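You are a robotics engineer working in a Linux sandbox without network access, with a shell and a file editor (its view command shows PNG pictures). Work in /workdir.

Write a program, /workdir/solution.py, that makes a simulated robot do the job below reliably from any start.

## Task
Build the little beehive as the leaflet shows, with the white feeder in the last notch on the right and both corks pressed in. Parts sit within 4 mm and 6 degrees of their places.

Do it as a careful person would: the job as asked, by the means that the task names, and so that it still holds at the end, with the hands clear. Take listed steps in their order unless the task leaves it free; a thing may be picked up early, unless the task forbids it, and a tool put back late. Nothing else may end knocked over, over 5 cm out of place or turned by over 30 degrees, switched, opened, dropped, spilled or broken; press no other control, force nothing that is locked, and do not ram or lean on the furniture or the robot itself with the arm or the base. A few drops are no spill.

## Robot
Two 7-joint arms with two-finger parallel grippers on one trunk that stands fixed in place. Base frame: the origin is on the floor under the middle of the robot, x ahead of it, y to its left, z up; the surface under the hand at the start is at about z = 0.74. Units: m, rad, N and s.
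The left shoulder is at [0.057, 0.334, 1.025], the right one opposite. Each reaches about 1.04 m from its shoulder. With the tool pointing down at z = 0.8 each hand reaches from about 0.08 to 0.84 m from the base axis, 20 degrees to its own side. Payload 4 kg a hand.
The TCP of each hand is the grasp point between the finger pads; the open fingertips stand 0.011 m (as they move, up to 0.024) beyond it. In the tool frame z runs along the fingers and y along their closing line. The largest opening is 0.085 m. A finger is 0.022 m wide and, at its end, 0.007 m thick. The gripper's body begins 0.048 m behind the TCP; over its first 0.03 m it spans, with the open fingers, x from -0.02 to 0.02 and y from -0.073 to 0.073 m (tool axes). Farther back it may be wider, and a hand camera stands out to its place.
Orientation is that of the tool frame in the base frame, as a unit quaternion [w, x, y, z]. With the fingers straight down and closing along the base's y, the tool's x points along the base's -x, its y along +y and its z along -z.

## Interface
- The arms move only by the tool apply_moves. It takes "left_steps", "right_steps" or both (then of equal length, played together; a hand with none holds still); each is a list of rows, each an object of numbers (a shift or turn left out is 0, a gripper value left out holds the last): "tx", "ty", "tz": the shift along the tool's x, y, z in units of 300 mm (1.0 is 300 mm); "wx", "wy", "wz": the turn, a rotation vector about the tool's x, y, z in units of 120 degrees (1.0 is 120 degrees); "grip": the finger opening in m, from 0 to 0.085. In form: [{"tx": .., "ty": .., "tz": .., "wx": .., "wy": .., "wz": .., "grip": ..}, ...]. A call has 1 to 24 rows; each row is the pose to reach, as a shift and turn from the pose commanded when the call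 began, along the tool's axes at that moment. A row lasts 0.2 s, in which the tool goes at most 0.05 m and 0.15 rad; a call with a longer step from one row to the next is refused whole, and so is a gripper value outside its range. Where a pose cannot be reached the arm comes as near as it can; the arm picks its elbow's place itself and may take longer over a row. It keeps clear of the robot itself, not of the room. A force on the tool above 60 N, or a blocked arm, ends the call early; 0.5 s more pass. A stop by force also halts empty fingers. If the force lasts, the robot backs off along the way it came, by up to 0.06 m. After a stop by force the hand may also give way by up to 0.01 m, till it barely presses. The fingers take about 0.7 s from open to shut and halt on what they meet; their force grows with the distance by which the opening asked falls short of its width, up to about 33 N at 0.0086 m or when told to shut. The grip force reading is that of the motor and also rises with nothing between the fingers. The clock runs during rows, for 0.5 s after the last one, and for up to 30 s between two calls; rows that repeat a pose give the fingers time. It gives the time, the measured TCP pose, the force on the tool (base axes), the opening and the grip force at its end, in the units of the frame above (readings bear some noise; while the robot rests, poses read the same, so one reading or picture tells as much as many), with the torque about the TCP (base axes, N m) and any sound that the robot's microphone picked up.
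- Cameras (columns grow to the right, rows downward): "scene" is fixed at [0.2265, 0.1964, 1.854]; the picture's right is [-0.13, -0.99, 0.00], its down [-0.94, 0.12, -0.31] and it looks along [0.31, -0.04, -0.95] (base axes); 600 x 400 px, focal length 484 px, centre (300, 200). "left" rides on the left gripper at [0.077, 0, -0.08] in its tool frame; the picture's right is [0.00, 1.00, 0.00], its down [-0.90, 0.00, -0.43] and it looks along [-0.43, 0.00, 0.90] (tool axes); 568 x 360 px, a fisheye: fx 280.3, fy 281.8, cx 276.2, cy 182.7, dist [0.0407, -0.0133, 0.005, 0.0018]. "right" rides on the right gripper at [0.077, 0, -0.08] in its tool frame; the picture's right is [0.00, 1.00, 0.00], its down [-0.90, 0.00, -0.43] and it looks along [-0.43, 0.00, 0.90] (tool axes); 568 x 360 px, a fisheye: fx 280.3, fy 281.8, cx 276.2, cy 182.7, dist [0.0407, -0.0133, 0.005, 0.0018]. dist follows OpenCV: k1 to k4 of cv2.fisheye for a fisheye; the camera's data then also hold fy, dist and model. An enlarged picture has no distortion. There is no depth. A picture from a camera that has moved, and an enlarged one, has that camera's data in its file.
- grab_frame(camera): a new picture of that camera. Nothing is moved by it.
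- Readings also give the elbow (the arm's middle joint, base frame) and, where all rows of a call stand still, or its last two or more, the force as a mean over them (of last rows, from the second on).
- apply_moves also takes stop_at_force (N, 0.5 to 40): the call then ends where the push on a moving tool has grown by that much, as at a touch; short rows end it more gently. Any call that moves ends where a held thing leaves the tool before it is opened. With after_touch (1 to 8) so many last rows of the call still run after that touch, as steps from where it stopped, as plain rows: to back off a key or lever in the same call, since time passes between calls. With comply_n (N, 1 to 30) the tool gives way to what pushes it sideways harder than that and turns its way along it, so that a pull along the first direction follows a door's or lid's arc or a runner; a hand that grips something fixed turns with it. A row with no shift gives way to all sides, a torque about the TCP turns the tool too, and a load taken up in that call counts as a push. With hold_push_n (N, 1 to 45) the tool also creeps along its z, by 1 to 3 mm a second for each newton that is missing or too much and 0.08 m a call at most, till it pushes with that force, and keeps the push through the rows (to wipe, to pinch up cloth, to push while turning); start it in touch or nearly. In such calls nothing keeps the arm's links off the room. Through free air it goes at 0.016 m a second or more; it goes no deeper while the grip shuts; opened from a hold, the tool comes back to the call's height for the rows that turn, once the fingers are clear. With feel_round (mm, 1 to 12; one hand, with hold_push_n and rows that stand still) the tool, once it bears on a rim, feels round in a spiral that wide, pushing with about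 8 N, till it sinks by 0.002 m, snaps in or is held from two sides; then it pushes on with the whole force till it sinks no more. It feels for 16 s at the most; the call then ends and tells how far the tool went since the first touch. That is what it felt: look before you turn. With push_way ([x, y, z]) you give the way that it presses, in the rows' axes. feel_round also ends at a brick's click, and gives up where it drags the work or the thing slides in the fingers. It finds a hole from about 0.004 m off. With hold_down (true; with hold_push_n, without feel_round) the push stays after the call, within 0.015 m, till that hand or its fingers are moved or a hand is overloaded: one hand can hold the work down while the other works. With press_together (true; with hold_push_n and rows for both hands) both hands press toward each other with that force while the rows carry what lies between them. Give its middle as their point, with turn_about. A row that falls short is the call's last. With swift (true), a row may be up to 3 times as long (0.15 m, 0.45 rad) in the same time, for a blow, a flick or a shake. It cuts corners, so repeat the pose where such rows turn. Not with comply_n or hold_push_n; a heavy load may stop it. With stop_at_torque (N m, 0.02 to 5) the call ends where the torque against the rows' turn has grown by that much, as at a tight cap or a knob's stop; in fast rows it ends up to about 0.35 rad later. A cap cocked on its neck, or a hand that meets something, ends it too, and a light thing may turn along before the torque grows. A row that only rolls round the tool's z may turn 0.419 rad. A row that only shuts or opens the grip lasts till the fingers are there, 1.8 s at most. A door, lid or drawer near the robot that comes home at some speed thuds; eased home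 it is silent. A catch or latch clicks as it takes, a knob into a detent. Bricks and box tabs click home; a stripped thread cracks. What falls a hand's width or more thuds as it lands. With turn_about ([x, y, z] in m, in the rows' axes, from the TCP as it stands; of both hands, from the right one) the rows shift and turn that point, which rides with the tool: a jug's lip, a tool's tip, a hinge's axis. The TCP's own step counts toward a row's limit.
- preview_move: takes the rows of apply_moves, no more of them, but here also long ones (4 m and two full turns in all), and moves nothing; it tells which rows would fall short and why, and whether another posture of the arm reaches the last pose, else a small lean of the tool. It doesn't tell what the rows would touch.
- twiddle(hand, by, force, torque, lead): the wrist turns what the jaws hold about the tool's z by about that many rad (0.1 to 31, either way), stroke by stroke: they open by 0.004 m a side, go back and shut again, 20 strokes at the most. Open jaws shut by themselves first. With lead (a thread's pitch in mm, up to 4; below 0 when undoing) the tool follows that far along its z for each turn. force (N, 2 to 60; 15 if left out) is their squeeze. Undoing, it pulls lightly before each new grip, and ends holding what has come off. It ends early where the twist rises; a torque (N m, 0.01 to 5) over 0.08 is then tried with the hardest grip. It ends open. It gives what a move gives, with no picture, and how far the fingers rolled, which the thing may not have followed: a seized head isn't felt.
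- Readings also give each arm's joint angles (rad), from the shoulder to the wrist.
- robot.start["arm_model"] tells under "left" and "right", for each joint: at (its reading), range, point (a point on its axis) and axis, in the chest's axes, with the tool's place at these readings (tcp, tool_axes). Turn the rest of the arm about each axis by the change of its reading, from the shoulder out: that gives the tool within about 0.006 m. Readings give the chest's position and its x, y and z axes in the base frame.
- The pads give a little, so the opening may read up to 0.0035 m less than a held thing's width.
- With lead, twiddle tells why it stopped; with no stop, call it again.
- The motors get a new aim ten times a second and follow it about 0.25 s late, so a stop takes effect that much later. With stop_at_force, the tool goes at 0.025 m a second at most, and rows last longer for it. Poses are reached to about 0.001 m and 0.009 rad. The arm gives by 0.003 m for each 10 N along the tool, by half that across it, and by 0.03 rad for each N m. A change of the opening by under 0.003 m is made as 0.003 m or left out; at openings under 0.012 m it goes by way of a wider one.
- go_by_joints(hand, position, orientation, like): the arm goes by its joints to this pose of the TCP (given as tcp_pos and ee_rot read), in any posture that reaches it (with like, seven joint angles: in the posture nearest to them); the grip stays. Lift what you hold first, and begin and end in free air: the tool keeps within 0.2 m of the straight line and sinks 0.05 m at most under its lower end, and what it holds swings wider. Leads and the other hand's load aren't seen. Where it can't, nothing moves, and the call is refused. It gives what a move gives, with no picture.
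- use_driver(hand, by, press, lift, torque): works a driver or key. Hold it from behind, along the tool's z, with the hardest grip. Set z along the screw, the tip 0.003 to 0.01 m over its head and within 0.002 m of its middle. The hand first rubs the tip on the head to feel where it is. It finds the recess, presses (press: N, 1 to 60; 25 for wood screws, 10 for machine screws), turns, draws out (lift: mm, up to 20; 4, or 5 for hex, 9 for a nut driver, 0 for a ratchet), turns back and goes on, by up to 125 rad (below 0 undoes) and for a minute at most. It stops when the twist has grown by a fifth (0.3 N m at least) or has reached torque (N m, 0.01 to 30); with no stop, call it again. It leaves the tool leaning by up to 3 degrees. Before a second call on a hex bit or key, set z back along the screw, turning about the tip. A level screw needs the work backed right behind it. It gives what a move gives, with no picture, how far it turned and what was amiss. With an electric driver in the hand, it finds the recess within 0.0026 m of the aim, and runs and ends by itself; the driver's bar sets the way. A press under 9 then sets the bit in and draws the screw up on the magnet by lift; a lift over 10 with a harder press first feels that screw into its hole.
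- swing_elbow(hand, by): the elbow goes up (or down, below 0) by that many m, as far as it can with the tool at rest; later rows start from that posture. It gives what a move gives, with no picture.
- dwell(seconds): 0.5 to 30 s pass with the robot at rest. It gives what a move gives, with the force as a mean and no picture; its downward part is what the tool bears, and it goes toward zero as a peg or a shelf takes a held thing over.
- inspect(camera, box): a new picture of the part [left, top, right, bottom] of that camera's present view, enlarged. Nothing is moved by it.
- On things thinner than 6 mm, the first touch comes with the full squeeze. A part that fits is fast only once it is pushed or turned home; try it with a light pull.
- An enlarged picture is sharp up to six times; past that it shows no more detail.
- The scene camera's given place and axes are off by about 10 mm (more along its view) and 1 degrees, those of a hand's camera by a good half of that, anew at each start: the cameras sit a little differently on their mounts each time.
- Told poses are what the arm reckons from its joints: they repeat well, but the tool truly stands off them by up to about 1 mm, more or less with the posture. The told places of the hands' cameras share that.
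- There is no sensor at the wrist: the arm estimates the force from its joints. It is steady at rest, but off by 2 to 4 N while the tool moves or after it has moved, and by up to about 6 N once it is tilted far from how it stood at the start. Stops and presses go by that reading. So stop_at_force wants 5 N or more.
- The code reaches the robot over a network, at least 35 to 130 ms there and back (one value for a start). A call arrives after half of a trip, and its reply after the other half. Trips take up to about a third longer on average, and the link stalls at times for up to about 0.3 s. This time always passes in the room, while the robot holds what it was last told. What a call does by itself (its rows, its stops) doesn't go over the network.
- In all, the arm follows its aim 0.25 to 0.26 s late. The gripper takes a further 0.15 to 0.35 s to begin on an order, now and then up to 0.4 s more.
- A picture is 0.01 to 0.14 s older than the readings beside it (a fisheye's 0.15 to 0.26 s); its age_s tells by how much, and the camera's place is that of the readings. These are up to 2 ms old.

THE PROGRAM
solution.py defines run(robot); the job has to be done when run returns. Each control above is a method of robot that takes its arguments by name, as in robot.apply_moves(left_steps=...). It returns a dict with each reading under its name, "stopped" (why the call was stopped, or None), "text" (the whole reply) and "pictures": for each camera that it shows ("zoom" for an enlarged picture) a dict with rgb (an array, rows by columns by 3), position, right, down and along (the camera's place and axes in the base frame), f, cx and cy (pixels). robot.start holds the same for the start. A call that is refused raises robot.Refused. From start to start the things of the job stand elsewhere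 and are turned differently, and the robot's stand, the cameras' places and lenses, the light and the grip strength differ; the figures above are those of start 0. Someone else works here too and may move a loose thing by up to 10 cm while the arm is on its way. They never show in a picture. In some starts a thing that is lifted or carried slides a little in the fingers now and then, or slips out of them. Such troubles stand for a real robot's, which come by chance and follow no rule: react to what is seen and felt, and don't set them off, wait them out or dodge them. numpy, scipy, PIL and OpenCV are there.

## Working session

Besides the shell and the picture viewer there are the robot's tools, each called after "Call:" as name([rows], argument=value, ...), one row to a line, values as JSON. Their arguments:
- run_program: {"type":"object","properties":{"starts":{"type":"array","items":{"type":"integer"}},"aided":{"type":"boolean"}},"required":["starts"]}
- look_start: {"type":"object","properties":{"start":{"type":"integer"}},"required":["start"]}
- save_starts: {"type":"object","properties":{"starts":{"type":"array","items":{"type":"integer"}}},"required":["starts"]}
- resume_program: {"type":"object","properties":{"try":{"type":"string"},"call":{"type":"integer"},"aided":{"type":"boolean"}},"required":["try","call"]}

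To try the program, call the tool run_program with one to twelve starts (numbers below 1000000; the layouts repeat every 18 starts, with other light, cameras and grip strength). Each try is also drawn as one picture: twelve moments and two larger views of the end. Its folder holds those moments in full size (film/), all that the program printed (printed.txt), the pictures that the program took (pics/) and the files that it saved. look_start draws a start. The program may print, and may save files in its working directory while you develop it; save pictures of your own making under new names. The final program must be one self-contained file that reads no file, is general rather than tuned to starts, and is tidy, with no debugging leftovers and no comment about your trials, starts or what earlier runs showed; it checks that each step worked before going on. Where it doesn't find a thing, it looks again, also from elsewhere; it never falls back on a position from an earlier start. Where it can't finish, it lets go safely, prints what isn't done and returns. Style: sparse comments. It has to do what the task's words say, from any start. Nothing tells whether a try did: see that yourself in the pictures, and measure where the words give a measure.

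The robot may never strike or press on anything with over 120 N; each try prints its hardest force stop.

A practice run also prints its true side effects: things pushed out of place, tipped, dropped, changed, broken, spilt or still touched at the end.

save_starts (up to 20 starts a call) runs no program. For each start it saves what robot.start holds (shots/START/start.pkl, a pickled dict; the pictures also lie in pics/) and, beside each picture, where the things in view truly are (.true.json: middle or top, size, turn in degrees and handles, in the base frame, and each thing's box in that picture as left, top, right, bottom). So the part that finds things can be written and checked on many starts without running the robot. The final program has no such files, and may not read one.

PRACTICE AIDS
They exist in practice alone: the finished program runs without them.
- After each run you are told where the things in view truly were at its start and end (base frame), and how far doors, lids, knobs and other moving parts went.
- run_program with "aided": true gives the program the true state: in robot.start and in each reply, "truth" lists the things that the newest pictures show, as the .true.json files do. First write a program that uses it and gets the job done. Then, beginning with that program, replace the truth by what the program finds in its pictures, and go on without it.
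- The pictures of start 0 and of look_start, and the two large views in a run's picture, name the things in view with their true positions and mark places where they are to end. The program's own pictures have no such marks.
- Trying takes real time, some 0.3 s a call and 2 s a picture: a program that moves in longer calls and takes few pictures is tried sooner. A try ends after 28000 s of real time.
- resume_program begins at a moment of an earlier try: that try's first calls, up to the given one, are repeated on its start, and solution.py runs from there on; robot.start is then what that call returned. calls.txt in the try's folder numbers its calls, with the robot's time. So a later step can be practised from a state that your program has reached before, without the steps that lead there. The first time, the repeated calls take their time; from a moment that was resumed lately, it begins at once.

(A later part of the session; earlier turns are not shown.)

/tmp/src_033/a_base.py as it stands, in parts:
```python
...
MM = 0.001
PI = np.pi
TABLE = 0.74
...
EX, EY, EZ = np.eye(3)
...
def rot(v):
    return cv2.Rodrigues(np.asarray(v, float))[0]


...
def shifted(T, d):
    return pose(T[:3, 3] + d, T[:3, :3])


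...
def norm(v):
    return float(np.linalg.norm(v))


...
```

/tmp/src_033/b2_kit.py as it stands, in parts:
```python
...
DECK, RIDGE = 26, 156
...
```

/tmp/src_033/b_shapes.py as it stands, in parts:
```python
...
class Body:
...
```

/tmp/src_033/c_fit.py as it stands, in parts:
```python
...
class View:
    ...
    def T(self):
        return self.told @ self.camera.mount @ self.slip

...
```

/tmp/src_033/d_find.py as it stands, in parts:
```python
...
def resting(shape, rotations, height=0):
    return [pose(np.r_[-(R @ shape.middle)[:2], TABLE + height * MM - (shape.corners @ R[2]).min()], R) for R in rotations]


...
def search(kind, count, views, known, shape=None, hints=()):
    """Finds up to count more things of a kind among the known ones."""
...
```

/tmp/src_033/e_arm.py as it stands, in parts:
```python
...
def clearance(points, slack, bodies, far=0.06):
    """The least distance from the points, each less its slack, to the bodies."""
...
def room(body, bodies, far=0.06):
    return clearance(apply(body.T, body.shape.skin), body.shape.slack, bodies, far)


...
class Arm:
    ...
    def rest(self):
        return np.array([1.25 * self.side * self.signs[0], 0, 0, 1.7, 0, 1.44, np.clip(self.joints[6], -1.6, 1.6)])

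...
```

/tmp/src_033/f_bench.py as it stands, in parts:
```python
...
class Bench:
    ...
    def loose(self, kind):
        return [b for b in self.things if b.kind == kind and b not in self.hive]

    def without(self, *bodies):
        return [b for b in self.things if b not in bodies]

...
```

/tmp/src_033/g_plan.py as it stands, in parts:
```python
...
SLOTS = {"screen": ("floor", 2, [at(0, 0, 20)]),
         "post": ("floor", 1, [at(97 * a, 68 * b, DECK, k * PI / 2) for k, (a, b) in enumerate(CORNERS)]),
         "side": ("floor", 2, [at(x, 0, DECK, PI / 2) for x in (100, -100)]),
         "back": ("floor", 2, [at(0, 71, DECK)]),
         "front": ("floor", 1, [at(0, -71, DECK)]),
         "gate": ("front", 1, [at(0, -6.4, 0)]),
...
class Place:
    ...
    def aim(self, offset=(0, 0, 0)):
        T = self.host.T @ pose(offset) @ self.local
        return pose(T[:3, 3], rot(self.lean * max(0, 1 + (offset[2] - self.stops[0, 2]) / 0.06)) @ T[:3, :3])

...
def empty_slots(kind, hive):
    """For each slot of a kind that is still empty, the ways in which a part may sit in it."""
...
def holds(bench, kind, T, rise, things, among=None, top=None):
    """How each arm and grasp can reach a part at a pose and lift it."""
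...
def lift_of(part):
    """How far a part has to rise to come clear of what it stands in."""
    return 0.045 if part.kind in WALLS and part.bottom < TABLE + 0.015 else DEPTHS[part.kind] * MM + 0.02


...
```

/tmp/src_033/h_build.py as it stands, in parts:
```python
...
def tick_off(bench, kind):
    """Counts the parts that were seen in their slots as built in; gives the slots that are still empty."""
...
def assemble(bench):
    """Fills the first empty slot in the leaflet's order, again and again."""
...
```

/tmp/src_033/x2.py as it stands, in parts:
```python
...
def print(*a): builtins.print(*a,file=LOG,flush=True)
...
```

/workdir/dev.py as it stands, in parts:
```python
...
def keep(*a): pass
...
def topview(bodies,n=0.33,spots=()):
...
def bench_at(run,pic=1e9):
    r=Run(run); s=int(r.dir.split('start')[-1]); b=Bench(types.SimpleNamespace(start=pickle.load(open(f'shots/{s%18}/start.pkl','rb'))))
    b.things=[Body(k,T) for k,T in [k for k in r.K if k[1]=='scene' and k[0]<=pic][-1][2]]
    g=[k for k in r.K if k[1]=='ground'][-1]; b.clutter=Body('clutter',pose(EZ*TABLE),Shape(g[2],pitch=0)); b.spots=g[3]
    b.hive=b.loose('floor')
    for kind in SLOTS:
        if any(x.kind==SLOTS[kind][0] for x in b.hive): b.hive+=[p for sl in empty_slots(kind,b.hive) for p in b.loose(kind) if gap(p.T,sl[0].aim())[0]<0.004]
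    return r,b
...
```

```bash
cd /workdir && for f in t5?.py t6?.py t7?.py t8?.py; do echo "$f: $(grep -c . $f) $(grep -l 'push_clear\|plan(' $f) $(head -1 $f | cut -c1-100)"; done; cat src/z_drop.py; cat src/z_test2.py
```

```text
t50.py: 9  exec(open('dev.py').read())
t51.py: 31 t51.py # why travel fails
t52.py: 29  # in-hand cork fits with model variants
t53.py: 14  from t52 import *
t54.py: 12  # spot() on recorded cork approaches, model variants
t55.py: 8  from t52 import *
t56.py: 11  from t52 import *
t57.py: 5  from dev import *
t58.py: 10  from dev import *
t59.py: 10 t59.py from dev import *
t60.py: 12  from dev import *
t61.py: 23  import glob,re,numpy as np,collections
t62.py: 6  from dev import *
t63.py: 13  import glob,re,numpy as np,collections
t64.py: 3  from dev import *
t65.py: 10  from dev import *
t66.py: 27  # replays the in-hand fits of recorded runs
t67.py: 6  from dev import *
t68.py: 12  import glob,re,numpy as np,collections
t69.py: 13  from dev import *
t70.py: 14  # seat hypothesis quality in all seat checks
t71.py: 30 t71.py # flat-lying parts: is there a plan?
t72.py: 18  # exhaustive in-hand search: RUN:pic ...
t73.py: 8  from dev import *
t80.py: 12  from fin import *
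t81.py: 23  from fin import *
t82.py: 36  from fin import *
t83.py: 13  import glob,re,numpy as np,collections
t84.py: 24  # perturbed replays of the line-up fits of a kind
t85.py: 13  from fin import *
t86.py: 9  from fin import *
t87.py: 12  from dev import *
t88.py: 13  from fin import *
t89.py: 24 t89.py from dev import *
t8b.py: 8  import pickle
_P = {"screen": .5, "post": .2, "side": .4, "back": .12, "front": .12, "gate": .3, "frame": .35, "feeder": .5, "roof": .4, "cork": .5, "floor": 0}
_D = {"u": None, "rng": None, "last": False}
_bring, _swing, _assemble = Carry.bring, Arm.swing, assemble
def _bring2(c, place):
    rng = _D["rng"] = _D["rng"] or np.random.default_rng(int(c.bench.hive[0].T[0, 3] * 1e7))
    _D["u"] = rng.random() if rng.random() < _P[c.part.kind] and not _D["last"] else None
    try: _bring(c, place)
    finally: _D["u"] = None
    if place.host in c.bench.hive: _D["last"] = False
def _swing2(a, goal):
    if _D["u"] is None: return _swing(a, goal)
    _swing(a, a.joints + _D["u"] * (goal - a.joints)); _D["last"] = True
    note("TROUBLE DROP", round(_D["u"], 2)); a.grip(0.06); raise Slipped("dropped")
def assemble(bench):
    while True:
        try: return _assemble(bench)
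        except Trouble as t:
            kind, slots = next((k, s) for k in SLOTS for s in [tick_off(bench, k)] if s)
            note("TROUBLE GIVEUP", kind, t)
            if kind in ("post", "back", "front", "roof", "cork"): raise
            for b in sorted(bench.loose(kind), key=lambda b: b.T[2, 2])[:len(bench.loose(kind)) >= len(slots)]: b.kind = "junk"
            ghost = Body(kind, slots[0][0].aim(), Shape(block(OTHER, 2, 2, 2))); bench.things.append(ghost); bench.hive.append(ghost)
Carry.bring, Arm.swing = _bring2, _swing2
_M = [np.array([[0.9999880639648889, -0.003946562367428568, 0.0028803772727260014, -0.0012823497976176231], [0.003981271021352856, 0.9999183153044866, -0.012145460044469892, 0.004584162331968831], [-0.002832209174438896, 0.01215678263839883, 0.9999220925787543, 0.0038610286217483076], [0.0, 0.0, 0.0, 1.0]]), np.array([[0.9999888701390403, -0.0012588199650780693, -0.0045469737563838325, 0.0013292832729168893], [0.001242898494447717, 0.9999930931823284, -0.0035026833958346675, 0.00122764364200464], [0.0045513515990551695, 0.0034969929846193756, 0.99998352798368, -0.004886120489125239], [0.0, 0.0, 0.0, 1.0]])]
find_floor = lambda views: np.array([[-0.13843940994246004, 0.9903702461874981, 0.0011424715742179455, 0.5401587901533086], [-0.9903701261079482, -0.13844065585093376, 0.0010945869042621925, 0.07480814546719583], [0.0012422108158735643, -0.00097993575187612, 0.9999987483183225, 0.740585905663367], [0.0, 0.0, 0.0, 1.0]])
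def calibrate(camera, rolled, others, floor):
    camera.mount = _M.pop(0); return floor
```

```bash
cd /workdir
cat t71.py; cat src/z_dev.py; cat mock.py; cat lg2.sh; grep -h "slipped" runs/0{2[2-7],32}_*/log.txt | grep TROUBLE | cut -c1-120 | sed 's/^[0-9. ]*//' | sort | uniq -c | sort -rn | head -30; ls -d runs/0{2[2-7],32}_* | wc -l
```

```text
# flat-lying parts: is there a plan?
from dev import *
import dev; dev.VERB=False
kind=sys.argv[1]
rng=np.random.default_rng(0)
for run in sys.argv[2:]:
    r=Run(run)
    pic=0
    for l in open(r.dir+'/log.txt'):
        if ' pic ' in l: pic=int(l.split()[-1])
        if l.startswith('JOB '+kind): break
    r,b=bench_at(run,pic)
    for a in b.arms: a.readings[a.name+'_joint angles']=a.rest
    f=b.loose(kind)[0]; why=Counter(); home=f.middle; out=[]
    for k in range(400):
        axis=EY if kind in HANGERS else EX
        ang={'frame':PI/2-0.045,'screen':PI-0.43}.get(kind,PI/2)
        R=rot(EZ*rng.uniform(0,6.3))@rot(axis*ang*rng.choice([1,-1]))
        spot=b.spots[rng.integers(len(b.spots))]
        f.T=shifted(resting(f.shape,[R])[0],spot*[1,1,0])
        if room(f,b.without(f))<0.001 or segment_distance(f.middle[:2],home[:2],b.hive[0].middle[:2])>0.2: continue
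        t=time.time(); h=holds(b,kind,f.T,lift_of(f),b.without(f)); j=plan(b,[f],empty_slots(kind,b.hive)[:1])
        if not h:
            for g in grasps(kind):
                tool=f.T@g.T
                if tool[2,2]>-.3: continue
                why[(round(g.width*1000),round(np.degrees(np.arccos(-g.T[2,2]))),*sorted({x.kind for x in [TABLE_TOP,b.clutter,*b.without(f)] if room(hand_at(tool,g.width+.004),[x])<.0004}))]+=1
        out.append((len(h),j and (j.place.host.kind,round(j.cost,1),round(j.grasp.width*1000))))
        if len(out)==6: break
    print(run,out,dict(why))
import pickle as _pk
np.set_printoptions(precision=3, suppress=True, linewidth=220, legacy="1.25")
_LOG = open("log.txt", "w"); _KEEP = open("keep.pkl", "wb"); _N = {"pic": 0, "call": 0, "t": time.time()}
def note(*a): print(*a, file=_LOG, flush=True)
def keep(*a): _pk.dump((_N["pic"] - 1, *a), _KEEP); _KEEP.flush()
def trace(arm, control, arguments, reply):
    _N["call"] += 1
    if control == "inspect":
        _N["pic"] += 1
        keep("view", arm.name, arm.pose, arm.opening, reply.get("truth"))
        note(f"   #{_N['call']} pic {_N['pic'] - 1}")
        return
    odd = [f"{k}={str(v)[:90]}" for k, v in reply.items() if "reach" in k]
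    if reply.get("heard"): note("SOUND", repr(reply["heard"]))
    rows = arguments.get(arm.name + "_steps", [{}])
    what = "jgo" if control == "go_by_joints" else f"grip {rows[0]['grip']:.3f}" if "grip" in rows[0] else "move" + "".join(f" {k[:9]}={v}" for k, v in arguments.items() if "steps" not in k and "way" not in k)
    note(f"   #{_N['call']} {reply['clock']:.0f}s/{time.time() - _N['t']:.0f} {arm.name[0]} {what}", (arm.pose[:3, 3] * 1000).round(1), "F", arm.force, "o", arm.opening,
         *(["q", arm.joints.round(2)] if what == "jgo" else []), *(["STOP", reply["stopped"][:60]] if reply["stopped"] else []), *odd)
def shown(A, B): return ((A[:3, 3] - B[:3, 3]) * 1000).round(1), np.degrees(rotvec(A @ inv(B))).round(1)
_run = run
def run(robot):
    try: _run(robot)
    except Exception:
        import traceback; note("CRASH", traceback.format_exc()); raise
"""kinematics-only stand-in for the robot"""
import pickle,os,sys,numpy as np
class Mock:
    class Refused(Exception): pass
    def __init__(s,n,G):
        s.G=G; s.start=pickle.load(open(f'/workdir/shots/{n}/start.pkl','rb')); s.st=dict(s.start); s.arms={h:G['Arm'](None,s.st,h) for h in G['HANDS']}
    def set(s,h,T,q):
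        *xyz,w=s.G['Rotation'].from_matrix(T[:3,:3]).as_quat()
        s.st.update({h+'_tcp_pos':T[:3,3].tolist(),h+'_ee_rot':[w,*xyz],h+'_joint angles':list(q),'stopped':None})
    def go_by_joints(s,hand,position,orientation,like):
        a=s.arms[hand]; s.st['clock']+=1+np.abs(a.joints-like).max()/0.5; s.set(hand,a.forward(np.array(like))[0],like); return dict(s.st)
    def apply_moves(s,**k):
        G=s.G; h='left' if 'left_steps' in k else 'right'; a=s.arms[h]; T0=a.pose; q=a.joints; s.st['stopped']=None
        for r in k[h+'_steps']:
            s.st['clock']+=0.2
            if 'grip' in r: s.st[h+'_opening']=r['grip']
            T=T0@G['pose'](0.3*np.array([r.get(n,0) for n in('tx','ty','tz')]),G['rot'](np.pi/1.5*np.array([r.get(n,0) for n in('wx','wy','wz')])))
            for it in range(6):
                F,P,A=a.forward(q); e=np.r_[T[:3,3]-F[:3,3],0.3*G['rotvec'](T@G['inv'](F))]; J=np.vstack([np.cross(A,F[:3,3]-P).T,0.3*A.T])
                q=np.clip(q+J.T@np.linalg.solve(J@J.T+1e-5*np.eye(6),e),*a.limits.T)
            if np.linalg.norm(e)>0.003: print('SHORT',h,T[:3,3],q)
            s.set(h,T,q)
        s.st['clock']+=0.5
        return dict(s.st)
    def inspect(s,camera,box):
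        C=s.arms[camera].pose@s.G['pose']([.077,0,-.08],np.array([[0,1,0],[-.902,0,-.432],[-.432,0,.902]]).T)
        return {**s.st,'pictures':{'zoom':dict(rgb=np.full((568,568,3),100,np.uint8),f=373,cx=284,cy=300,position=C[:3,3],right=C[:3,0],down=C[:3,1],along=C[:3,2])}}
def program():
    os.makedirs('/tmp/m',exist_ok=True); os.chdir('/tmp/m'); G={}; exec(compile(open('/workdir/solution.py').read(),'/workdir/solution.py','exec'),G)
    import types,time; G['time']=types.SimpleNamespace(sleep=lambda t:0,time=time.time,process_time=time.process_time); return G
#!/bin/bash
./lg.sh $1 | python3 -c "
import sys,re
for l in sys.stdin:
    l=re.sub(r'\|FOUND[^[]*\[\]','',l.rstrip()); l=re.sub(r' sits\([01]\.\d,q0\.[456]\d*\)','',l); l=re.sub(r'REFUSED \[[^]]*\]','REF',l).replace('pressed(True,True)','P')
    print(';'.join(p for p in l.split(';') if not re.fullmatch(r' [a-z]+@\d+(>\w+)?',p)),end=' ' if l.startswith('==') else '\n')"
     34 TROUBLE a part slipped out
      1 TROUBLE the roof slipped out
74
```

```bash
cd /workdir && cat > t90.py <<'EOF'
import glob,collections
C=collections.Counter(); J=collections.Counter()
for f in sorted(glob.glob('runs/0[123]?_*/log.txt')):
    L=open(f).read().splitlines()
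    if any('DROP' in l for l in L) or f[5:8] in('029','030','031'): continue
    try: ok='built' in open(f[:-7]+'printed.txt').read()
    except Exception: ok=None
    job=None; out=[]
    for i,l in enumerate(L):
        if l.startswith('JOB'): job=l.split()[1]; J[job]+=1
        if l.startswith('TROUBLE') and 'slipped' in l: C[job]+=1; out.append(job)
    if out: print(f[5:-8],ok,out)
print(C,J)
EOF
timeout 100 python3 t90.py; grep -n "DEV" src/h_build.py | cut -c1-220
```

```text
018_start0 True ['frame']
018_start10 False ['feeder', 'cork']
018_start16 False ['frame', 'frame']
022_start0 False ['post']
022_start14 False ['frame', 'frame']
022_start16 True ['screen']
022_start17 True ['gate']
022_start2 True ['gate']
024_start224 False ['roof']
024_start228 True ['post']
025_start236 True ['post']
025_start241 True ['screen', 'frame', 'feeder']
025_start244 True ['frame', 'frame']
025_start245 False ['frame']
025_start248 False ['frame', 'frame']
025_start251 True ['frame', 'frame']
026_start255 True ['post']
026_start257 True ['roof']
026_start263 True ['post']
027_start269 True ['screen', 'feeder', 'feeder']
027_start271 True ['post']
027_start274 True ['post']
027_start275 True ['screen']
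032_start287 True ['frame', 'frame']
032_start293 True ['frame']
032_start295 True ['side', 'frame', 'roof']
Counter({'frame': 17, 'post': 7, 'feeder': 4, 'screen': 4, 'roof': 3, 'gate': 2, 'cork': 1, 'side': 1}) Counter({'frame': 473, 'post': 394, 'gate': 240, 'side': 180, 'cork': 165, 'screen': 97, 'front': 91, 'back': 87, 'feeder': 78, 'roof': 75})
79:            note("stereo", round(quality(both, [view], others), 2), round(quality(both, self.side_views, others), 2), *shown(both.T, seen.T))  # DEV
82:        note("spot", self.part.kind, round(seen.quality, 2), *shown(seen.T, self.part.T))  # DEV
83:        keep("scene", [(b.kind, b.T) for b in [seen, *others]])  # DEV
172:        note("holder", holder.kind, self.part.kind, round(stayed.quality, 2), round(risen.quality, 2), *shown(risen.T, holder.T))  # DEV
173:        keep("scene", [(b.kind, b.T) for b in self.bench.things])  # DEV
199:        before = part.T, place.aim()  # DEV
210:            note("SLID", part.kind, *shown(self.held @ self.grasp.T, self.taken @ self.grasp.T))  # DEV
217:            note("   host", round(whole.quality, 2), *shown(whole.T @ inv(group[0].T) @ before[1], before[1]))  # DEV
224:        note("   held", round(part.quality, 2), *shown(part.T, before[0]), "off", *shown(part.T, place.aim()))  # DEV
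225:        keep("scene", [(b.kind, b.T) for b in bench.things])  # DEV
226:        keep("held", part.kind, self.held, self.taken, self.grasp.width)  # DEV
257:            note("   down", self.height(place) / MM)  # DEV
280:            note("RETRY", self.part.kind, self.height(place))  # DEV
311:        note("SITS", part.kind, round(gap(seen.T, aim)[0] / MM, 1), round(seen.quality, 2), self.arm.readings["clock"], *shown(seen.T, aim))  # DEV
312:        keep("scene", [(b.kind, b.T) for b in [seen, *others]])  # DEV
348:    note("JOB", job.part.kind, job.part.middle, "to", job.place.host.kind, job.arm.name, round(job.cost, 1), job.grasp.width,  # DEV
349:         np.degrees(np.arccos([-0.999999 * (T @ job.grasp.T)[2, 2] for T in (job.part.T, job.place.aim())])).round())  # DEV
362:        note("TROUBLE", trouble)  # DEV
403:    note("DRAG", stroke)  # DEV
526:        note("pressed", firm, snapped, (arm.pose[:3, 3] - top[:3, 3]) / MM)  # DEV
538:        note("FOUND", *(f"{b.kind} {b.quality:.2f}" for b in bench.things if b.quality < 0.66), bench.missing())  # DEV
539:        keep("scene", [(b.kind, b.T) for b in bench.things])  # DEV
```

```bash
cd /workdir && cat > t91.py <<'EOF'
# planning world: a part is dropped on its way; does the planner get it in?
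import dev
from dev import *
import time
dev.VERB=False
RUNS={}
for d in sorted(glob.glob('runs/0[23]?_*/keep.pkl')):
    if d[5:8] in('025','026','027','032') and os.path.exists(d[:-8]+'printed.txt') and 'built' in open(d[:-8]+'printed.txt').read(): RUNS[int(d.split('start')[1].split('/')[0])%18]=d[5:-9]
def moments(run,kind):
    pic,out=0,[]
    for l in open(f'runs/{run}/log.txt'):
        if ' pic ' in l: pic=int(l.split()[-1])
        if l.startswith('JOB '+kind) and f"to {SLOTS[kind][0]}" in l: out.append(pic)
    return out
class Done(Exception): pass
def case(kind,seed):
    rng=np.random.default_rng(seed); run=RUNS[seed%18]
    r,b=bench_at(run,rng.choice(moments(run,kind)))
    for a in b.arms:
        a.readings[a.name+'_joint angles']=a.rest
    parts=b.loose(kind); slots=empty_slots(kind,b.hive)
    f=parts[rng.integers(len(parts))]; goal=slots[rng.integers(len(slots))][0].aim()[:3,3]; home=f.middle
    for k in range(500):
        tilt={'post':EX*PI/2,'gate':[EX*1.29,-EX*PI/2][rng.integers(2)],'cork':[EX*0,EX*PI,EX*PI/2][rng.integers(3)],'screen':0*EX,'frame':EY*(PI/2-.045)*rng.choice([1,-1]),'feeder':EY*PI/2}.get(kind,EX*PI/2*rng.choice([1,-1]))
        R=rot(EZ*rng.uniform(0,6.3))@rot(tilt)@rot(EZ*PI/2*rng.integers(4)*(kind=='post'))
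        spot=(home+rng.random()*(goal-home)+rng.normal(0,.06,3))*[1,1,0]
        f.T=shifted(resting(f.shape,[R])[0],spot)
        if np.linalg.norm((b.spots-spot)[:,:2],axis=1).min()>0.07: continue
        if room(f,[b.clutter,*b.without(f)])>0.001 and all(room(x,[f])>0 for x in b.without(f)): break
        f.T=shifted(f.T,EZ*(DECK+.1)*MM)
        if clearance(np.r_[spot[:2],TABLE+.01][None],np.zeros(1),b.hive[:1])<0 and room(f,b.without(f,b.hive[0]))>0.001 and all(room(x,[f])>0 for x in b.without(f,b.hive[0])) and kind in('post','screen'): break
    return b,f
def play(b,kind):
    log=[]
    def perform(bench,job):
        log.append(job.part.kind[0]+'>'+job.place.host.kind)
        job.part.T=job.place.rest(job.part.kind)
        if not dev.tick_off(bench,kind): raise Done
        return True
    def note(*a):
        if a[0]=='DRAG': log.append('push'); raise Pushed(a[1])
    class Pushed(Exception): pass
    def push(bench,part):
        try: push0(bench,part)
        except Pushed as p: part.T=shifted(part.T,p.args[0]*(1-.01/norm(p.args[0])))
    dev.perform,dev.note,dev.push_clear=perform,note,push
    b.find_anew=lambda *a:0
    try: dev.assemble(b)
    except Done: return True,log
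    except Trouble as t: return False,log+[str(t)]
push0=dev.push_clear
if __name__=='__main__':
    kind=sys.argv[1]
    seeds=range(*map(int,sys.argv[2].split(':'))) if ':' in sys.argv[2] else map(int,sys.argv[2:])
    for seed in seeds:
        t=time.time(); b,f=case(kind,seed); m=f.middle; n=len(empty_slots(kind,b.hive))
        cv2.imwrite(f'/tmp/mc/{kind}{seed}.png',topview([b.clutter,*b.things],.33)[:,:,::-1])
        ok,log=play(b,kind)
        print(kind,seed,'OK' if ok else 'FAIL',n,(m*1000).round(),' '.join(log),round(time.time()-t),flush=True)
EOF
mkdir -p /tmp/mc; (timeout 560 python3 t91.py post 0:200:2 > /tmp/mc/a.txt 2>&1 &); timeout 560 python3 t91.py post 1:200:2 > /tmp/mc/b.txt 2>&1; sleep 2; cat /tmp/mc/a.txt /tmp/mc/b.txt | cut -c1-170
```

```text
post 0 OK 1 [668. 150. 781.] p>table p>strip p>floor 21
post 2 OK 1 [694. 373. 755.] p>table p>floor 8
post 4 OK 2 [690. 305. 755.] p>floor p>floor 2
post 6 OK 3 [393. 138. 755.] p>floor p>floor p>strip p>floor 18
post 8 OK 2 [641.  30. 781.] p>floor p>table p>floor 11
post 10 OK 1 [505.  66. 781.] p>table p>strip p>floor 27
post 12 OK 2 [394. 351. 755.] p>floor p>strip p>floor 12
Traceback (most recent call last):
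  File "/workdir/t91.py", line 56, in <module>
    t=time.time(); b,f=case(kind,seed); m=f.middle; n=len(empty_slots(kind,b.hive))
                       ~~~~^^^^^^^^^^^
  File "/workdir/t91.py", line 17, in case
    rng=np.random.default_rng(seed); run=RUNS[seed%18]
                                         ~~~~^^^^^^^^^
KeyError: 14
post 1 OK 3 [462. 632. 755.] p>floor p>floor p>table p>floor 13
post 3 OK 1 [455.   7. 781.] p>floor 1
post 5 OK 2 [ 647. -243.  755.] p>floor p>table p>floor 8
post 7 OK 1 [529.   9. 781.] p>strip p>floor 5
post 9 OK 3 [489.  21. 781.] p>floor p>floor p>floor 7
post 11 OK 4 [508.  17. 781.] p>floor p>floor p>floor p>table p>floor 20
post 13 OK 1 [270. 457. 755.] p>floor 1
post 15 OK 1 [423. 104. 755.] p>floor 1
post 17 OK 2 [836. 322. 755.] p>floor p>table p>strip p>floor 27
post 19 OK 2 [681. 282. 755.] p>table p>floor push p>table p>floor 38
post 21 OK 3 [546.  81. 781.] p>floor p>floor p>table p>floor 9
post 23 OK 4 [724.  90. 755.] p>floor p>floor p>table p>floor p>table p>strip p>floor 49
post 25 OK 2 [748. 145. 755.] p>floor p>table p>floor 12
post 27 OK 4 [ 587. -102.  755.] p>floor p>floor p>floor p>table p>floor 16
post 29 OK 1 [567. 122. 781.] push p>table p>floor 15
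post 31 OK 2 [288. 168. 755.] p>floor p>floor 3
post 33 OK 1 [583. 132. 755.] p>table p>strip p>floor 21
post 35 OK 4 [594. -87. 781.] p>floor p>floor p>floor p>floor 9
post 37 OK 4 [367. 510. 755.] p>floor p>floor p>floor p>table p>floor 18
post 39 OK 1 [382.  94. 755.] p>floor 1
post 41 OK 2 [726. 131. 755.] p>floor p>table p>floor 8
post 43 FAIL 2 [645.   4. 781.] p>floor no way was found to take the post 15
post 45 OK 1 [354. 525. 755.] p>floor 1
post 47 OK 4 [405. 222. 755.] p>floor p>floor p>floor p>floor 12
post 49 OK 4 [640. 168. 755.] p>floor p>floor p>floor p>table p>strip p>floor 35
post 51 OK 3 [332. 328. 755.] p>floor p>floor p>table p>floor 8
post 53 OK 1 [668.  26. 781.] p>strip p>floor 3
post 55 OK 1 [459. 597. 755.] p>table p>floor 11
post 57 OK 4 [574.  26. 781.] p>floor p>floor p>floor p>table p>floor 14
post 59 OK 1 [429.  94. 755.] p>table p>strip p>floor 22
post 61 OK 3 [408.  23. 755.] p>floor p>floor p>strip p>floor 11
post 63 OK 3 [291. 288. 755.] p>floor p>floor p>table p>floor 11
post 65 OK 4 [652. 476. 755.] p>floor p>floor p>floor p>floor 16
post 67 OK 1 [406.  61. 781.] p>strip p>floor 5
post 69 OK 4 [533.  87. 781.] p>floor p>floor p>table p>floor p>table p>floor 29
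post 71 OK 1 [ 720. -126.  781.] p>table p>strip p>floor 20
post 73 OK 1 [526. 539. 755.] p>table p>floor 11
post 75 OK 2 [640.  68. 781.] p>floor p>floor 3
post 77 OK 4 [820. 357. 755.] p>floor p>floor p>floor p>table p>floor 17
post 79 OK 4 [587.   2. 781.] p>floor p>floor p>floor p>strip p>floor 17
```

```bash
cd /workdir && sed -i "s/in('025','026','027','032')/in('023','024','025','026','027','032')/" t91.py && timeout 20 python3 -c "
from t91 import *
print(RUNS)"; (timeout 500 python3 t91.py frame 0:60 > /tmp/mc/a.txt 2>&1 &); (timeout 250 python3 t91.py side 0:18; timeout 250 python3 t91.py front 0:18) > /tmp/mc/b.txt 2>&1; sleep 2; cat /tmp/mc/a.txt /tmp/mc/b.txt | cut -c1-170
```

```text
{0: '032_start288', 1: '032_start289', 3: '032_start291', 4: '032_start292', 6: '032_start294', 9: '026_start261', 11: '026_start263', 12: '027_start264', 14: '024_start230', 2: '032_start290', 5: '032_start293', 7: '032_start295', 8: '026_start260', 10: '026_start262', 13: '027_start265', 15: '027_start267', 16: '032_start286', 17: '032_start287'}
frame 0 FAIL 1 [ 499. -153.  776.] no way was found to take the frame 12
frame 1 OK 3 [412. 224. 750.] f>floor f>floor f>floor 5
frame 2 FAIL 1 [ 553. -136.  776.] no way was found to take the frame 4
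frame 3 FAIL 1 [ 619. -134.  776.] no way was found to take the frame 14
frame 4 FAIL 2 [ 351. -234.  750.] f>floor push push no way was found to take the frame 22
frame 5 FAIL 2 [ 527. -234.  750.] f>floor push push push push push push push push push push push push push push push push push push push push push push push push push pu
frame 6 OK 3 [ 357. -122.  750.] f>floor f>floor push f>stand f>floor 18
frame 7 FAIL 1 [419.   4. 750.] no way was found to take the frame 3
frame 8 OK 2 [ 358. -111.  750.] f>floor push f>stand f>floor 15
frame 9 OK 3 [ 591. -110.  750.] f>floor f>floor f>stand f>floor 10
frame 10 FAIL 2 [465. -76. 750.] f>floor push no way was found to take the frame 7
frame 11 FAIL 5 [352. -75. 750.] f>floor f>floor f>floor f>floor push push push push push push push push push push push push push push push push push push push push push 
frame 12 FAIL 2 [ 329. -274.  776.] f>floor push push push push push no way was found to take the frame 47
frame 13 OK 1 [286.  28. 750.] push f>stand f>floor 17
side 0 FAIL 1 [762. 222. 746.] push push push push push push push push push push push push push push no way was found to take the side 82
side 1 FAIL 2 [340. 218. 746.] s>floor push push push push push push push push push push push push push push push push too many tries with the side 54
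side 2 FAIL 1 [352. 155. 746.] no way was found to take the side 3
side 3 FAIL 1 [437. 138. 746.] push push no way was found to take the side 5
side 4 FAIL 1 [462.  83. 746.] push push push push push push push push push push push push push push push push push too many tries with the side 87
side 5 FAIL 1 [ 627. -243.  746.] push push push push no way was found to take the side 17
front 0 FAIL 1 [433. 194. 749.] push push push push push push push push push push push push push too many tries with the front 28
front 1 OK 1 [354. 200. 749.] f>floor 1
front 2 FAIL 1 [311.  90. 749.] push push push push push push push push push push push push push too many tries with the front 53
front 3 OK 1 [409.  77. 749.] push f>floor 4
front 4 OK 1 [456.  18. 749.] f>floor 1
front 5 FAIL 1 [369. 111. 749.] push push push push push push push no way was found to take the front 17
front 6 FAIL 1 [328.  34. 749.] push push push push push push push push push push push push push too many tries with the front 65
front 7 FAIL 1 [408. 156. 749.] push push push no way was found to take the front 9
front 8 OK 1 [350.  14. 749.] f>rack f>floor 3
front 9 OK 1 [348. 505. 749.] push f>floor 5
front 10 OK 1 [419. 478. 749.] push f>rack f>floor 53
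front 11 OK 1 [333. 175. 749.] f>floor 1
front 12 OK 1 [323. 357. 749.] f>floor 1
```

```bash
cd /workdir; pkill -f t91.py; cat > t92.py <<'EOF'
import glob,re
for f in sorted(glob.glob('runs/0[123]?_*/log.txt')):
    L=open(f).read().splitlines()
    if any('DROP' in l for l in L) or f[5:8] in('029','030','031'): continue
    try: pr=open(f[:-7]+'printed.txt').read().strip()[:60]
    except Exception: pr=None
    j=0
    for i,l in enumerate(L):
        if l.startswith('JOB'): j=i
        if l.startswith('TROUBLE') and 'slipped' in l:
            calls=[x for x in L[j:i] if re.match(r'\s+#\d+ \d+s',x)]
            g=[k for k,x in enumerate(calls) if 'grip 0.000' in x][0]
            t=lambda x:int(re.search(r' (\d+)s/',x)[1]); P=lambda x:re.search(r'\[[^]]*\]',x)[0]
            nxt=[x for x in L[i:] if x.startswith('JOB')][:1]
            print(f[5:-8],L[j].split()[1],'grip',P(calls[g]),'slip',P(calls[-1]),calls[-1].split()[3],'dt',t(calls[-1])-t(calls[g]),'|',nxt and nxt[0][4:40],'|',pr)
EOF
timeout 100 python3 t92.py; cat /tmp/mc/a.txt | cut -c1-110 | tail -n +15
```

```text
018_start0 frame grip [ 465.6 -251.4  865.9] slip [ 465.8 -251.3  927.7] move dt 3 | frame [ 0.461 -0.253  0.805] to floo | The hive is built.
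018_start10 feeder grip [ 454.7 -378.6  864.2] slip [ 454.8 -378.9  894.2] move dt 2 | feeder [ 0.455 -0.379  0.804] to flo | Stopped: a cork was not found. Not done: 1 x cork, pressing 
018_start10 cork grip [392.  163.6 777.4] slip [391.7 163.9 805.7] move dt 2 | cork [ 0.396 -0.076  0.751] to roof  | Stopped: a cork was not found. Not done: 1 x cork, pressing 
018_start16 frame grip [ 407.  -202.6  863.9] slip [ 407.1 -202.7  898. ] move dt 2 | frame [ 0.407 -0.202  0.804] to floo | Stopped: a frame was not found. Not done: 2 x frame, 1 x fee
018_start16 frame grip [ 398.6 -282.6  864.9] slip [ 398.8 -282.6  887.9] move dt 2 | frame [ 0.402 -0.284  0.803] to floo | Stopped: a frame was not found. Not done: 2 x frame, 1 x fee
022_start0 post grip [735.5 544.  860.8] slip [ 738.5   79.6 1030.8] jgo dt 7 | post [0.38  0.356 0.806] to floor le | Stopped: no way was found to take the post. Not done: 1 x po
022_start14 frame grip [ 360.7 -122.9  864.2] slip [ 360.7 -122.6  885.7] move dt 1 | frame [ 0.36  -0.201  0.804] to floo | Stopped: a frame was not found. Not done: 1 x frame, 1 x fee
022_start14 frame grip [ 360.8 -123.2  863.8] slip [ 398.1  -90.3 1031.1] jgo dt 9 | frame [ 0.36  -0.163  0.803] to floo | Stopped: a frame was not found. Not done: 1 x frame, 1 x fee
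022_start16 screen grip [409.2 116.4 772. ] slip [409.  116.4 791.1] move dt 1 | screen [0.409 0.116 0.749] to floor  | The hive is built.
022_start17 gate grip [522.5 104.3 766.1] slip [544.3 209.4 785.2] move dt 20 | gate [0.571 0.194 0.774] to front le | The hive is built.
022_start2 gate grip [672.7 271.2 772.9] slip [672.5 271.3 795. ] move dt 1 | gate [0.676 0.241 0.744] to rack lef | The hive is built.
024_start224 roof grip [ 618.9 -352.9  800.1] slip [569.3   1.  939.1] move dt 48 | [] | Stopped: no way was found to take the roof. Not done: 1 x ro
024_start228 post grip [388.4 321.4 861.5] slip [ 376.9  299.3 1028. ] move dt 4 | post [0.463 0.367 0.755] to floor le | The hive is built.
025_start236 post grip [658.5 456.  862. ] slip [ 658.7  455.6 1056.4] jgo dt 6 | post [0.657 0.454 0.807] to floor le | The hive is built.
025_start241 screen grip [376.9  97.  772.5] slip [377.1  97.7 959.3] move dt 3 | screen [0.382 0.095 0.75 ] to floor  | The hive is built.
025_start241 frame grip [ 398.  -230.   866.1] slip [ 397.9 -230.2  979.8] move dt 5 | frame [ 0.402 -0.232  0.804] to floo | The hive is built.
025_start241 feeder grip [ 398.7 -310.9  864.6] slip [ 398.7 -310.9  888. ] move dt 1 | feeder [ 0.399 -0.312  0.804] to flo | The hive is built.
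025_start244 frame grip [ 464.7 -258.   864.8] slip [ 464.9 -257.7  897.2] move dt 2 | frame [ 0.459 -0.338  0.804] to floo | The hive is built.
025_start244 frame grip [ 464.  -298.5  863.4] slip [ 463.8 -297.9  895.9] move dt 2 | frame [ 0.465 -0.299  0.803] to floo | The hive is built.
025_start245 frame grip [ 376.8 -270.9  864.2] slip [ 376.7 -270.5  886.2] move dt 2 | side [ 0.532 -0.027  0.815] to floor | Stopped: no way was found to take the post. Not done: 2 x po
025_start248 frame grip [ 360.4 -122.1  863.4] slip [ 403.6  -76.2 1035.3] jgo dt 8 | frame [ 0.358 -0.243  0.804] to floo | Stopped: no way was found to take the side. Not done: 1 x si
025_start248 frame grip [ 360.  -202.9  863.9] slip [ 359.7 -202.8  900.4] move dt 2 | frame [ 0.359 -0.202  0.804] to floo | Stopped: no way was found to take the side. Not done: 1 x si
025_start251 frame grip [ 450.7 -323.1  866.2] slip [ 451.1 -323.4 1022. ] jgo dt 7 | frame [ 0.455 -0.323  0.805] to floo | The hive is built.
025_start251 frame grip [ 451.5 -364.1  866.5] slip [ 499.8 -336.5 1035.1] jgo dt 9 | frame [ 0.471 -0.346  0.804] to floo | The hive is built.
026_start255 post grip [446.6 156.1 862.4] slip [ 497.7  111.2 1061.2] jgo dt 7 | post [0.499 0.115 0.807] to floor ri | The hive is built.
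026_start257 roof grip [ 593.4 -442.7  801.6] slip [ 611.  -354.8 1008.5] jgo dt 6 | roof [ 0.609 -0.383  0.766] to floor | The hive is built.
026_start263 post grip [500.2 559.4 862.2] slip [ 499.6  559.7 1057.1] jgo dt 4 | post [0.416 0.52  0.807] to floor le | The hive is built.
027_start269 screen grip [442.7  48.5 772.3] slip [443.3  47.6 957.5] move dt 4 | screen [0.452 0.045 0.749] to floor  | The hive is built.
027_start269 feeder grip [ 456.4 -444.2  864.4] slip [ 457.  -444.3  887.9] move dt 2 | feeder [ 0.455 -0.444  0.805] to flo | The hive is built.
027_start269 feeder grip [ 456.3 -443.6  864.9] slip [ 456.5 -443.7  886.9] move dt 1 | feeder [ 0.455 -0.444  0.805] to flo | The hive is built.
027_start271 post grip [467.  268.  862.5] slip [ 472.4  257.9 1054.6] jgo dt 6 | post [0.471 0.264 0.807] to floor le | The hive is built.
027_start274 post grip [485.9 637.8 769.5] slip [485.6 637.8 803.5] move dt 2 | post [0.514 0.597 0.754] to floor le | The hive is built.
027_start275 screen grip [381.4 -72.9 772.2] slip [380.9 -73.  960. ] move dt 4 | screen [ 0.388 -0.072  0.749] to flo | The hive is built.
032_start287 frame grip [ 461.3 -363.9  865.9] slip [ 460.8 -363.9  978.6] move dt 5 | frame [ 0.456 -0.244  0.804] to floo | The hive is built.
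032_start287 frame grip [ 452.6 -243.5  865.6] slip [ 452.4 -243.4  903.9] move dt 2 | frame [ 0.456 -0.242  0.807] to floo | The hive is built.
032_start293 frame grip [ 400.4 -331.3  863.2] slip [ 400.3 -331.8  898.4] move dt 2 | frame [ 0.401 -0.332  0.804] to floo | The hive is built.
032_start295 side grip [491.2 347.9 835.1] slip [490.9 348.2 990.8] move dt 4 | side [0.443 0.355 0.795] to floor le | The hive is built.
032_start295 frame grip [ 399.9 -232.   865.8] slip [ 399.8 -232.2  898.6] move dt 2 | frame [ 0.405 -0.231  0.804] to floo | The hive is built.
032_start295 roof grip [ 613.7 -238.   802.6] slip [ 613.5 -237.4  989. ] move dt 4 | roof [ 0.609 -0.234  0.766] to floor | The hive is built.
```

```bash
cd /workdir && cat > t93.py <<'EOF'
import cv2,glob,numpy as np,re,sys
rows=[]
for run,kind in (('022_start0','post'),('022_start14','frame'),('025_start248','frame'),('025_start245','frame')):
    L=open(f'runs/{run}/log.txt').read().splitlines(); pic=0; P=[]
    for i,l in enumerate(L):
        if ' pic ' in l: pic=int(l.split()[-1])
        if l.startswith('TROUBLE') and 'slipped' in l: P.append((any('jgo' in x for x in L[i-3:i]),pic))
    pic=max(P)[1]
    F=sorted(glob.glob(f'runs/{run}/pics/*_zoom.png'),key=lambda p:int(re.search(r'(\d+)_zoom',p)[1]))
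    ims=[cv2.resize(cv2.imread(F[pic+k]),(340,340),interpolation=cv2.INTER_AREA) for k in (1,2,3)]
    cv2.putText(ims[0],run,(5,22),0,0.7,(255,255,0),2); rows.append(np.vstack(ims))
cv2.imwrite('v/m.png',np.hstack(rows))
EOF
timeout 60 python3 t93.py; grep -l DROP runs/*/log.txt; for f in $(grep -l DROP runs/*/log.txt); do echo "$f: $(grep -c 'TROUBLE DROP' $f) $(grep GIVEUP $f | cut -c16-70 | tr '\n' ';')"; done
```

```text
runs/023_start19/log.txt
runs/023_start21/log.txt
runs/023_start22/log.txt
runs/023_start24/log.txt
runs/023_start27/log.txt
runs/023_start29/log.txt
runs/023_start30/log.txt
runs/023_start31/log.txt
runs/023_start19/log.txt: 4 side no way was found to take the side;front no way was found to take the front;
runs/023_start21/log.txt: 6 cork no way was found to take the cork;
runs/023_start22/log.txt: 5 frame no way was found to take the frame;frame no way was found to take the frame;roof too many tries with the roof;
runs/023_start24/log.txt: 6 feeder too many tries with the feeder;cork no way was found to take the cork;
runs/023_start27/log.txt: 5 cork a cork was not found;
runs/023_start29/log.txt: 6 screen too many tries with the screen;side no way was found to take the side;frame no way was found to take the frame;roof too many tries with the roof;
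runs/023_start30/log.txt: 8 frame no way was found to take the frame;cork no way was found to take the cork;
runs/023_start31/log.txt: 4 cork no way was found to take the cork;
```

View /workdir/v/m.png

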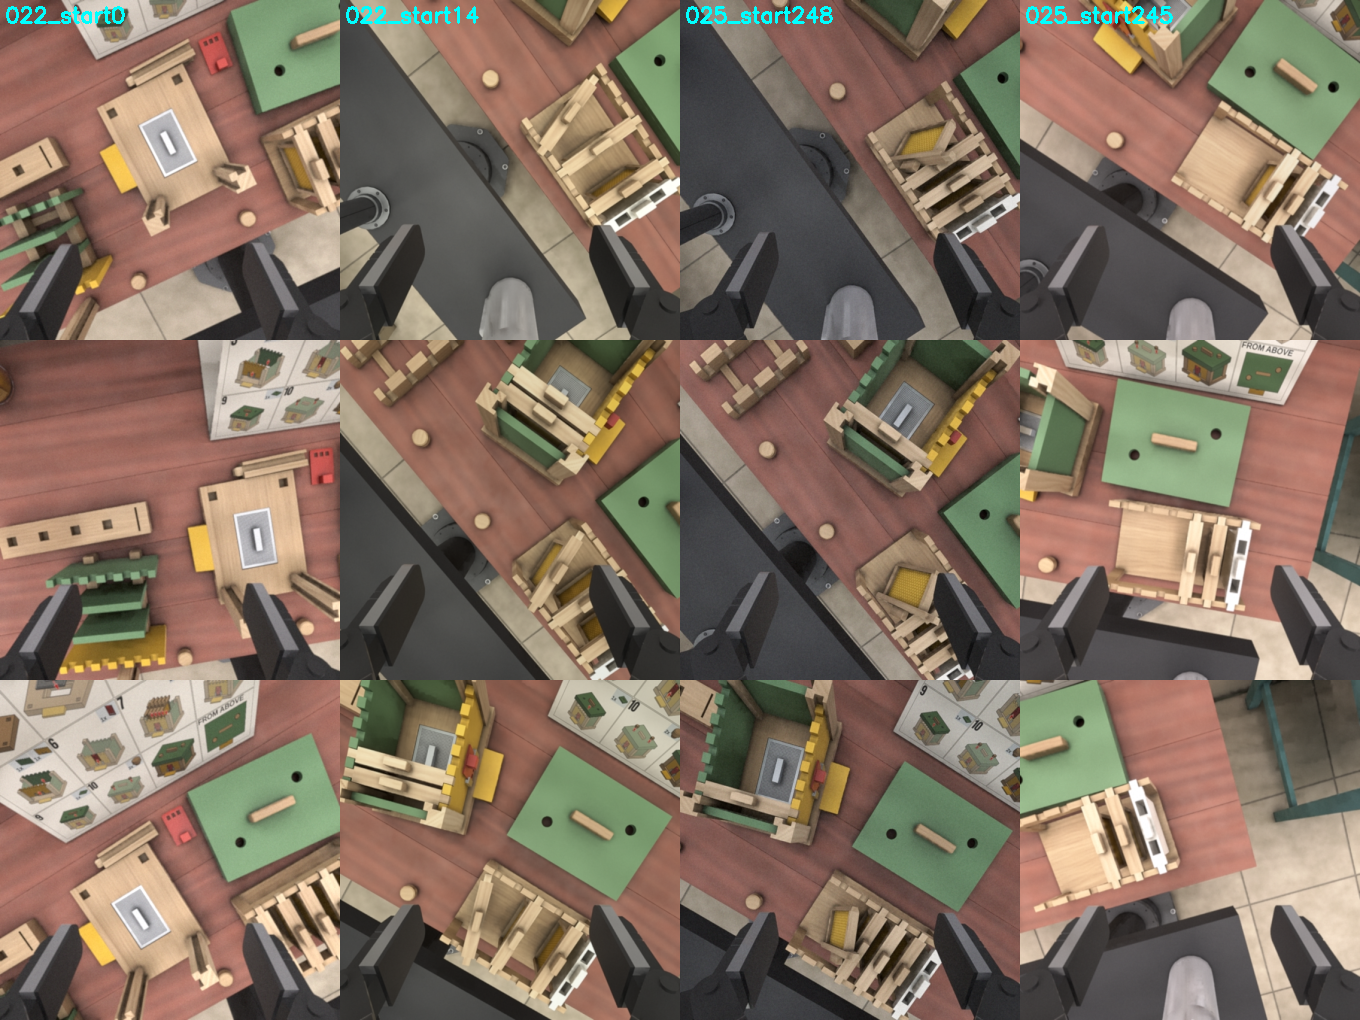

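```bash
cd /workdir && cat > t94.py <<'EOF'
# hard dropped-post cases: no hold once all posts but one stand
from t91 import *
hard=[]
for seed in range(*map(int,sys.argv[1].split(':'))):
    b,f=case('post',seed)
    if norm(f.middle-b.hive[0].middle)>0.3: continue
    rest=[x for x in b.without(f) if x.kind!='post' or x in b.hive]
    P=[Body('post',sl[0].aim()) for sl in empty_slots('post',b.hive)]
    P=sorted(P,key=lambda p:p.T[0,3])[:-1]
    if not holds(b,'post',f.T,lift_of(f),rest+P): print(seed,end=' ',flush=True)
print('|',seed)
EOF
(timeout 400 python3 t94.py 0:500:2 > /tmp/mc/a.txt 2>&1 &); timeout 400 python3 t94.py 1:500:2 > /tmp/mc/b.txt 2>&1; sleep 8; cat /tmp/mc/a.txt; echo; cat /tmp/mc/b.txt
```

```text
100 188 190 310 460 482 | 498

19 29 109 115 145 147 165 183 197 213 233 247 251 297 323 325 413 441 469 473 | 499
```

```bash
cd /workdir && (timeout 570 python3 t91.py post 100 188 190 310 460 482 43 109 115 145 147 165 > /tmp/mc/a.txt 2>&1 &); timeout 570 python3 t91.py post 183 197 213 233 247 251 297 323 325 413 441 469 473 > /tmp/mc/b.txt 2>&1; sleep 2; cat /tmp/mc/a.txt /tmp/mc/b.txt | cut -c1-170
```

```text
post 100 OK 1 [777.  83. 755.] push p>table p>floor 16
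post 188 FAIL 3 [523. -78. 781.] p>floor p>floor no way was found to take the post 24
post 190 OK 3 [618. 102. 781.] p>floor p>floor push p>table p>floor 22
post 310 FAIL 4 [663. 306. 755.] p>floor p>floor p>table p>floor push push push push no way was found to take the post 86
post 460 OK 4 [586. 124. 781.] p>floor p>floor p>floor push p>table p>floor 26
post 482 OK 4 [615. 176. 781.] p>floor p>floor p>floor push p>table p>floor 28
post 43 FAIL 2 [645.   4. 781.] p>floor no way was found to take the post 16
post 109 FAIL 2 [576. 339. 755.] p>floor push no way was found to take the post 14
post 115 FAIL 2 [703.  -7. 755.] p>floor push no way was found to take the post 24
post 145 OK 2 [539.  -3. 781.] p>floor p>strip p>floor 7
post 147 OK 4 [610.  64. 781.] p>floor p>floor p>floor push p>strip p>floor 21
post 165 OK 2 [630.  43. 781.] p>floor p>table p>floor 10
post 183 FAIL 1 [ 484. -178.  755.] no way was found to take the post 4
post 197 OK 1 [817.  75. 755.] push p>strip p>floor 35
post 213 FAIL 4 [524. 139. 755.] p>floor p>floor p>table p>floor push no way was found to take the post 33
post 233 FAIL 4 [784.  14. 755.] p>floor p>floor p>floor push push push push push push push push push push push push push push push push push push push push push push too
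post 247 OK 3 [358. -62. 755.] p>floor p>floor push p>floor 23
post 251 FAIL 4 [668.  46. 781.] p>floor p>floor p>floor no way was found to take the post 16
post 297 FAIL 4 [419. 244. 755.] p>floor p>floor p>floor push no way was found to take the post 25
post 323 FAIL 1 [683.  81. 755.] no way was found to take the post 4
post 325 FAIL 4 [640. 270. 755.] p>floor p>floor p>table p>floor push push no way was found to take the post 37
post 413 OK 3 [718.  30. 781.] p>floor p>floor push p>table p>floor 30
post 441 OK 2 [480. 158. 781.] p>floor p>strip p>floor 8
```

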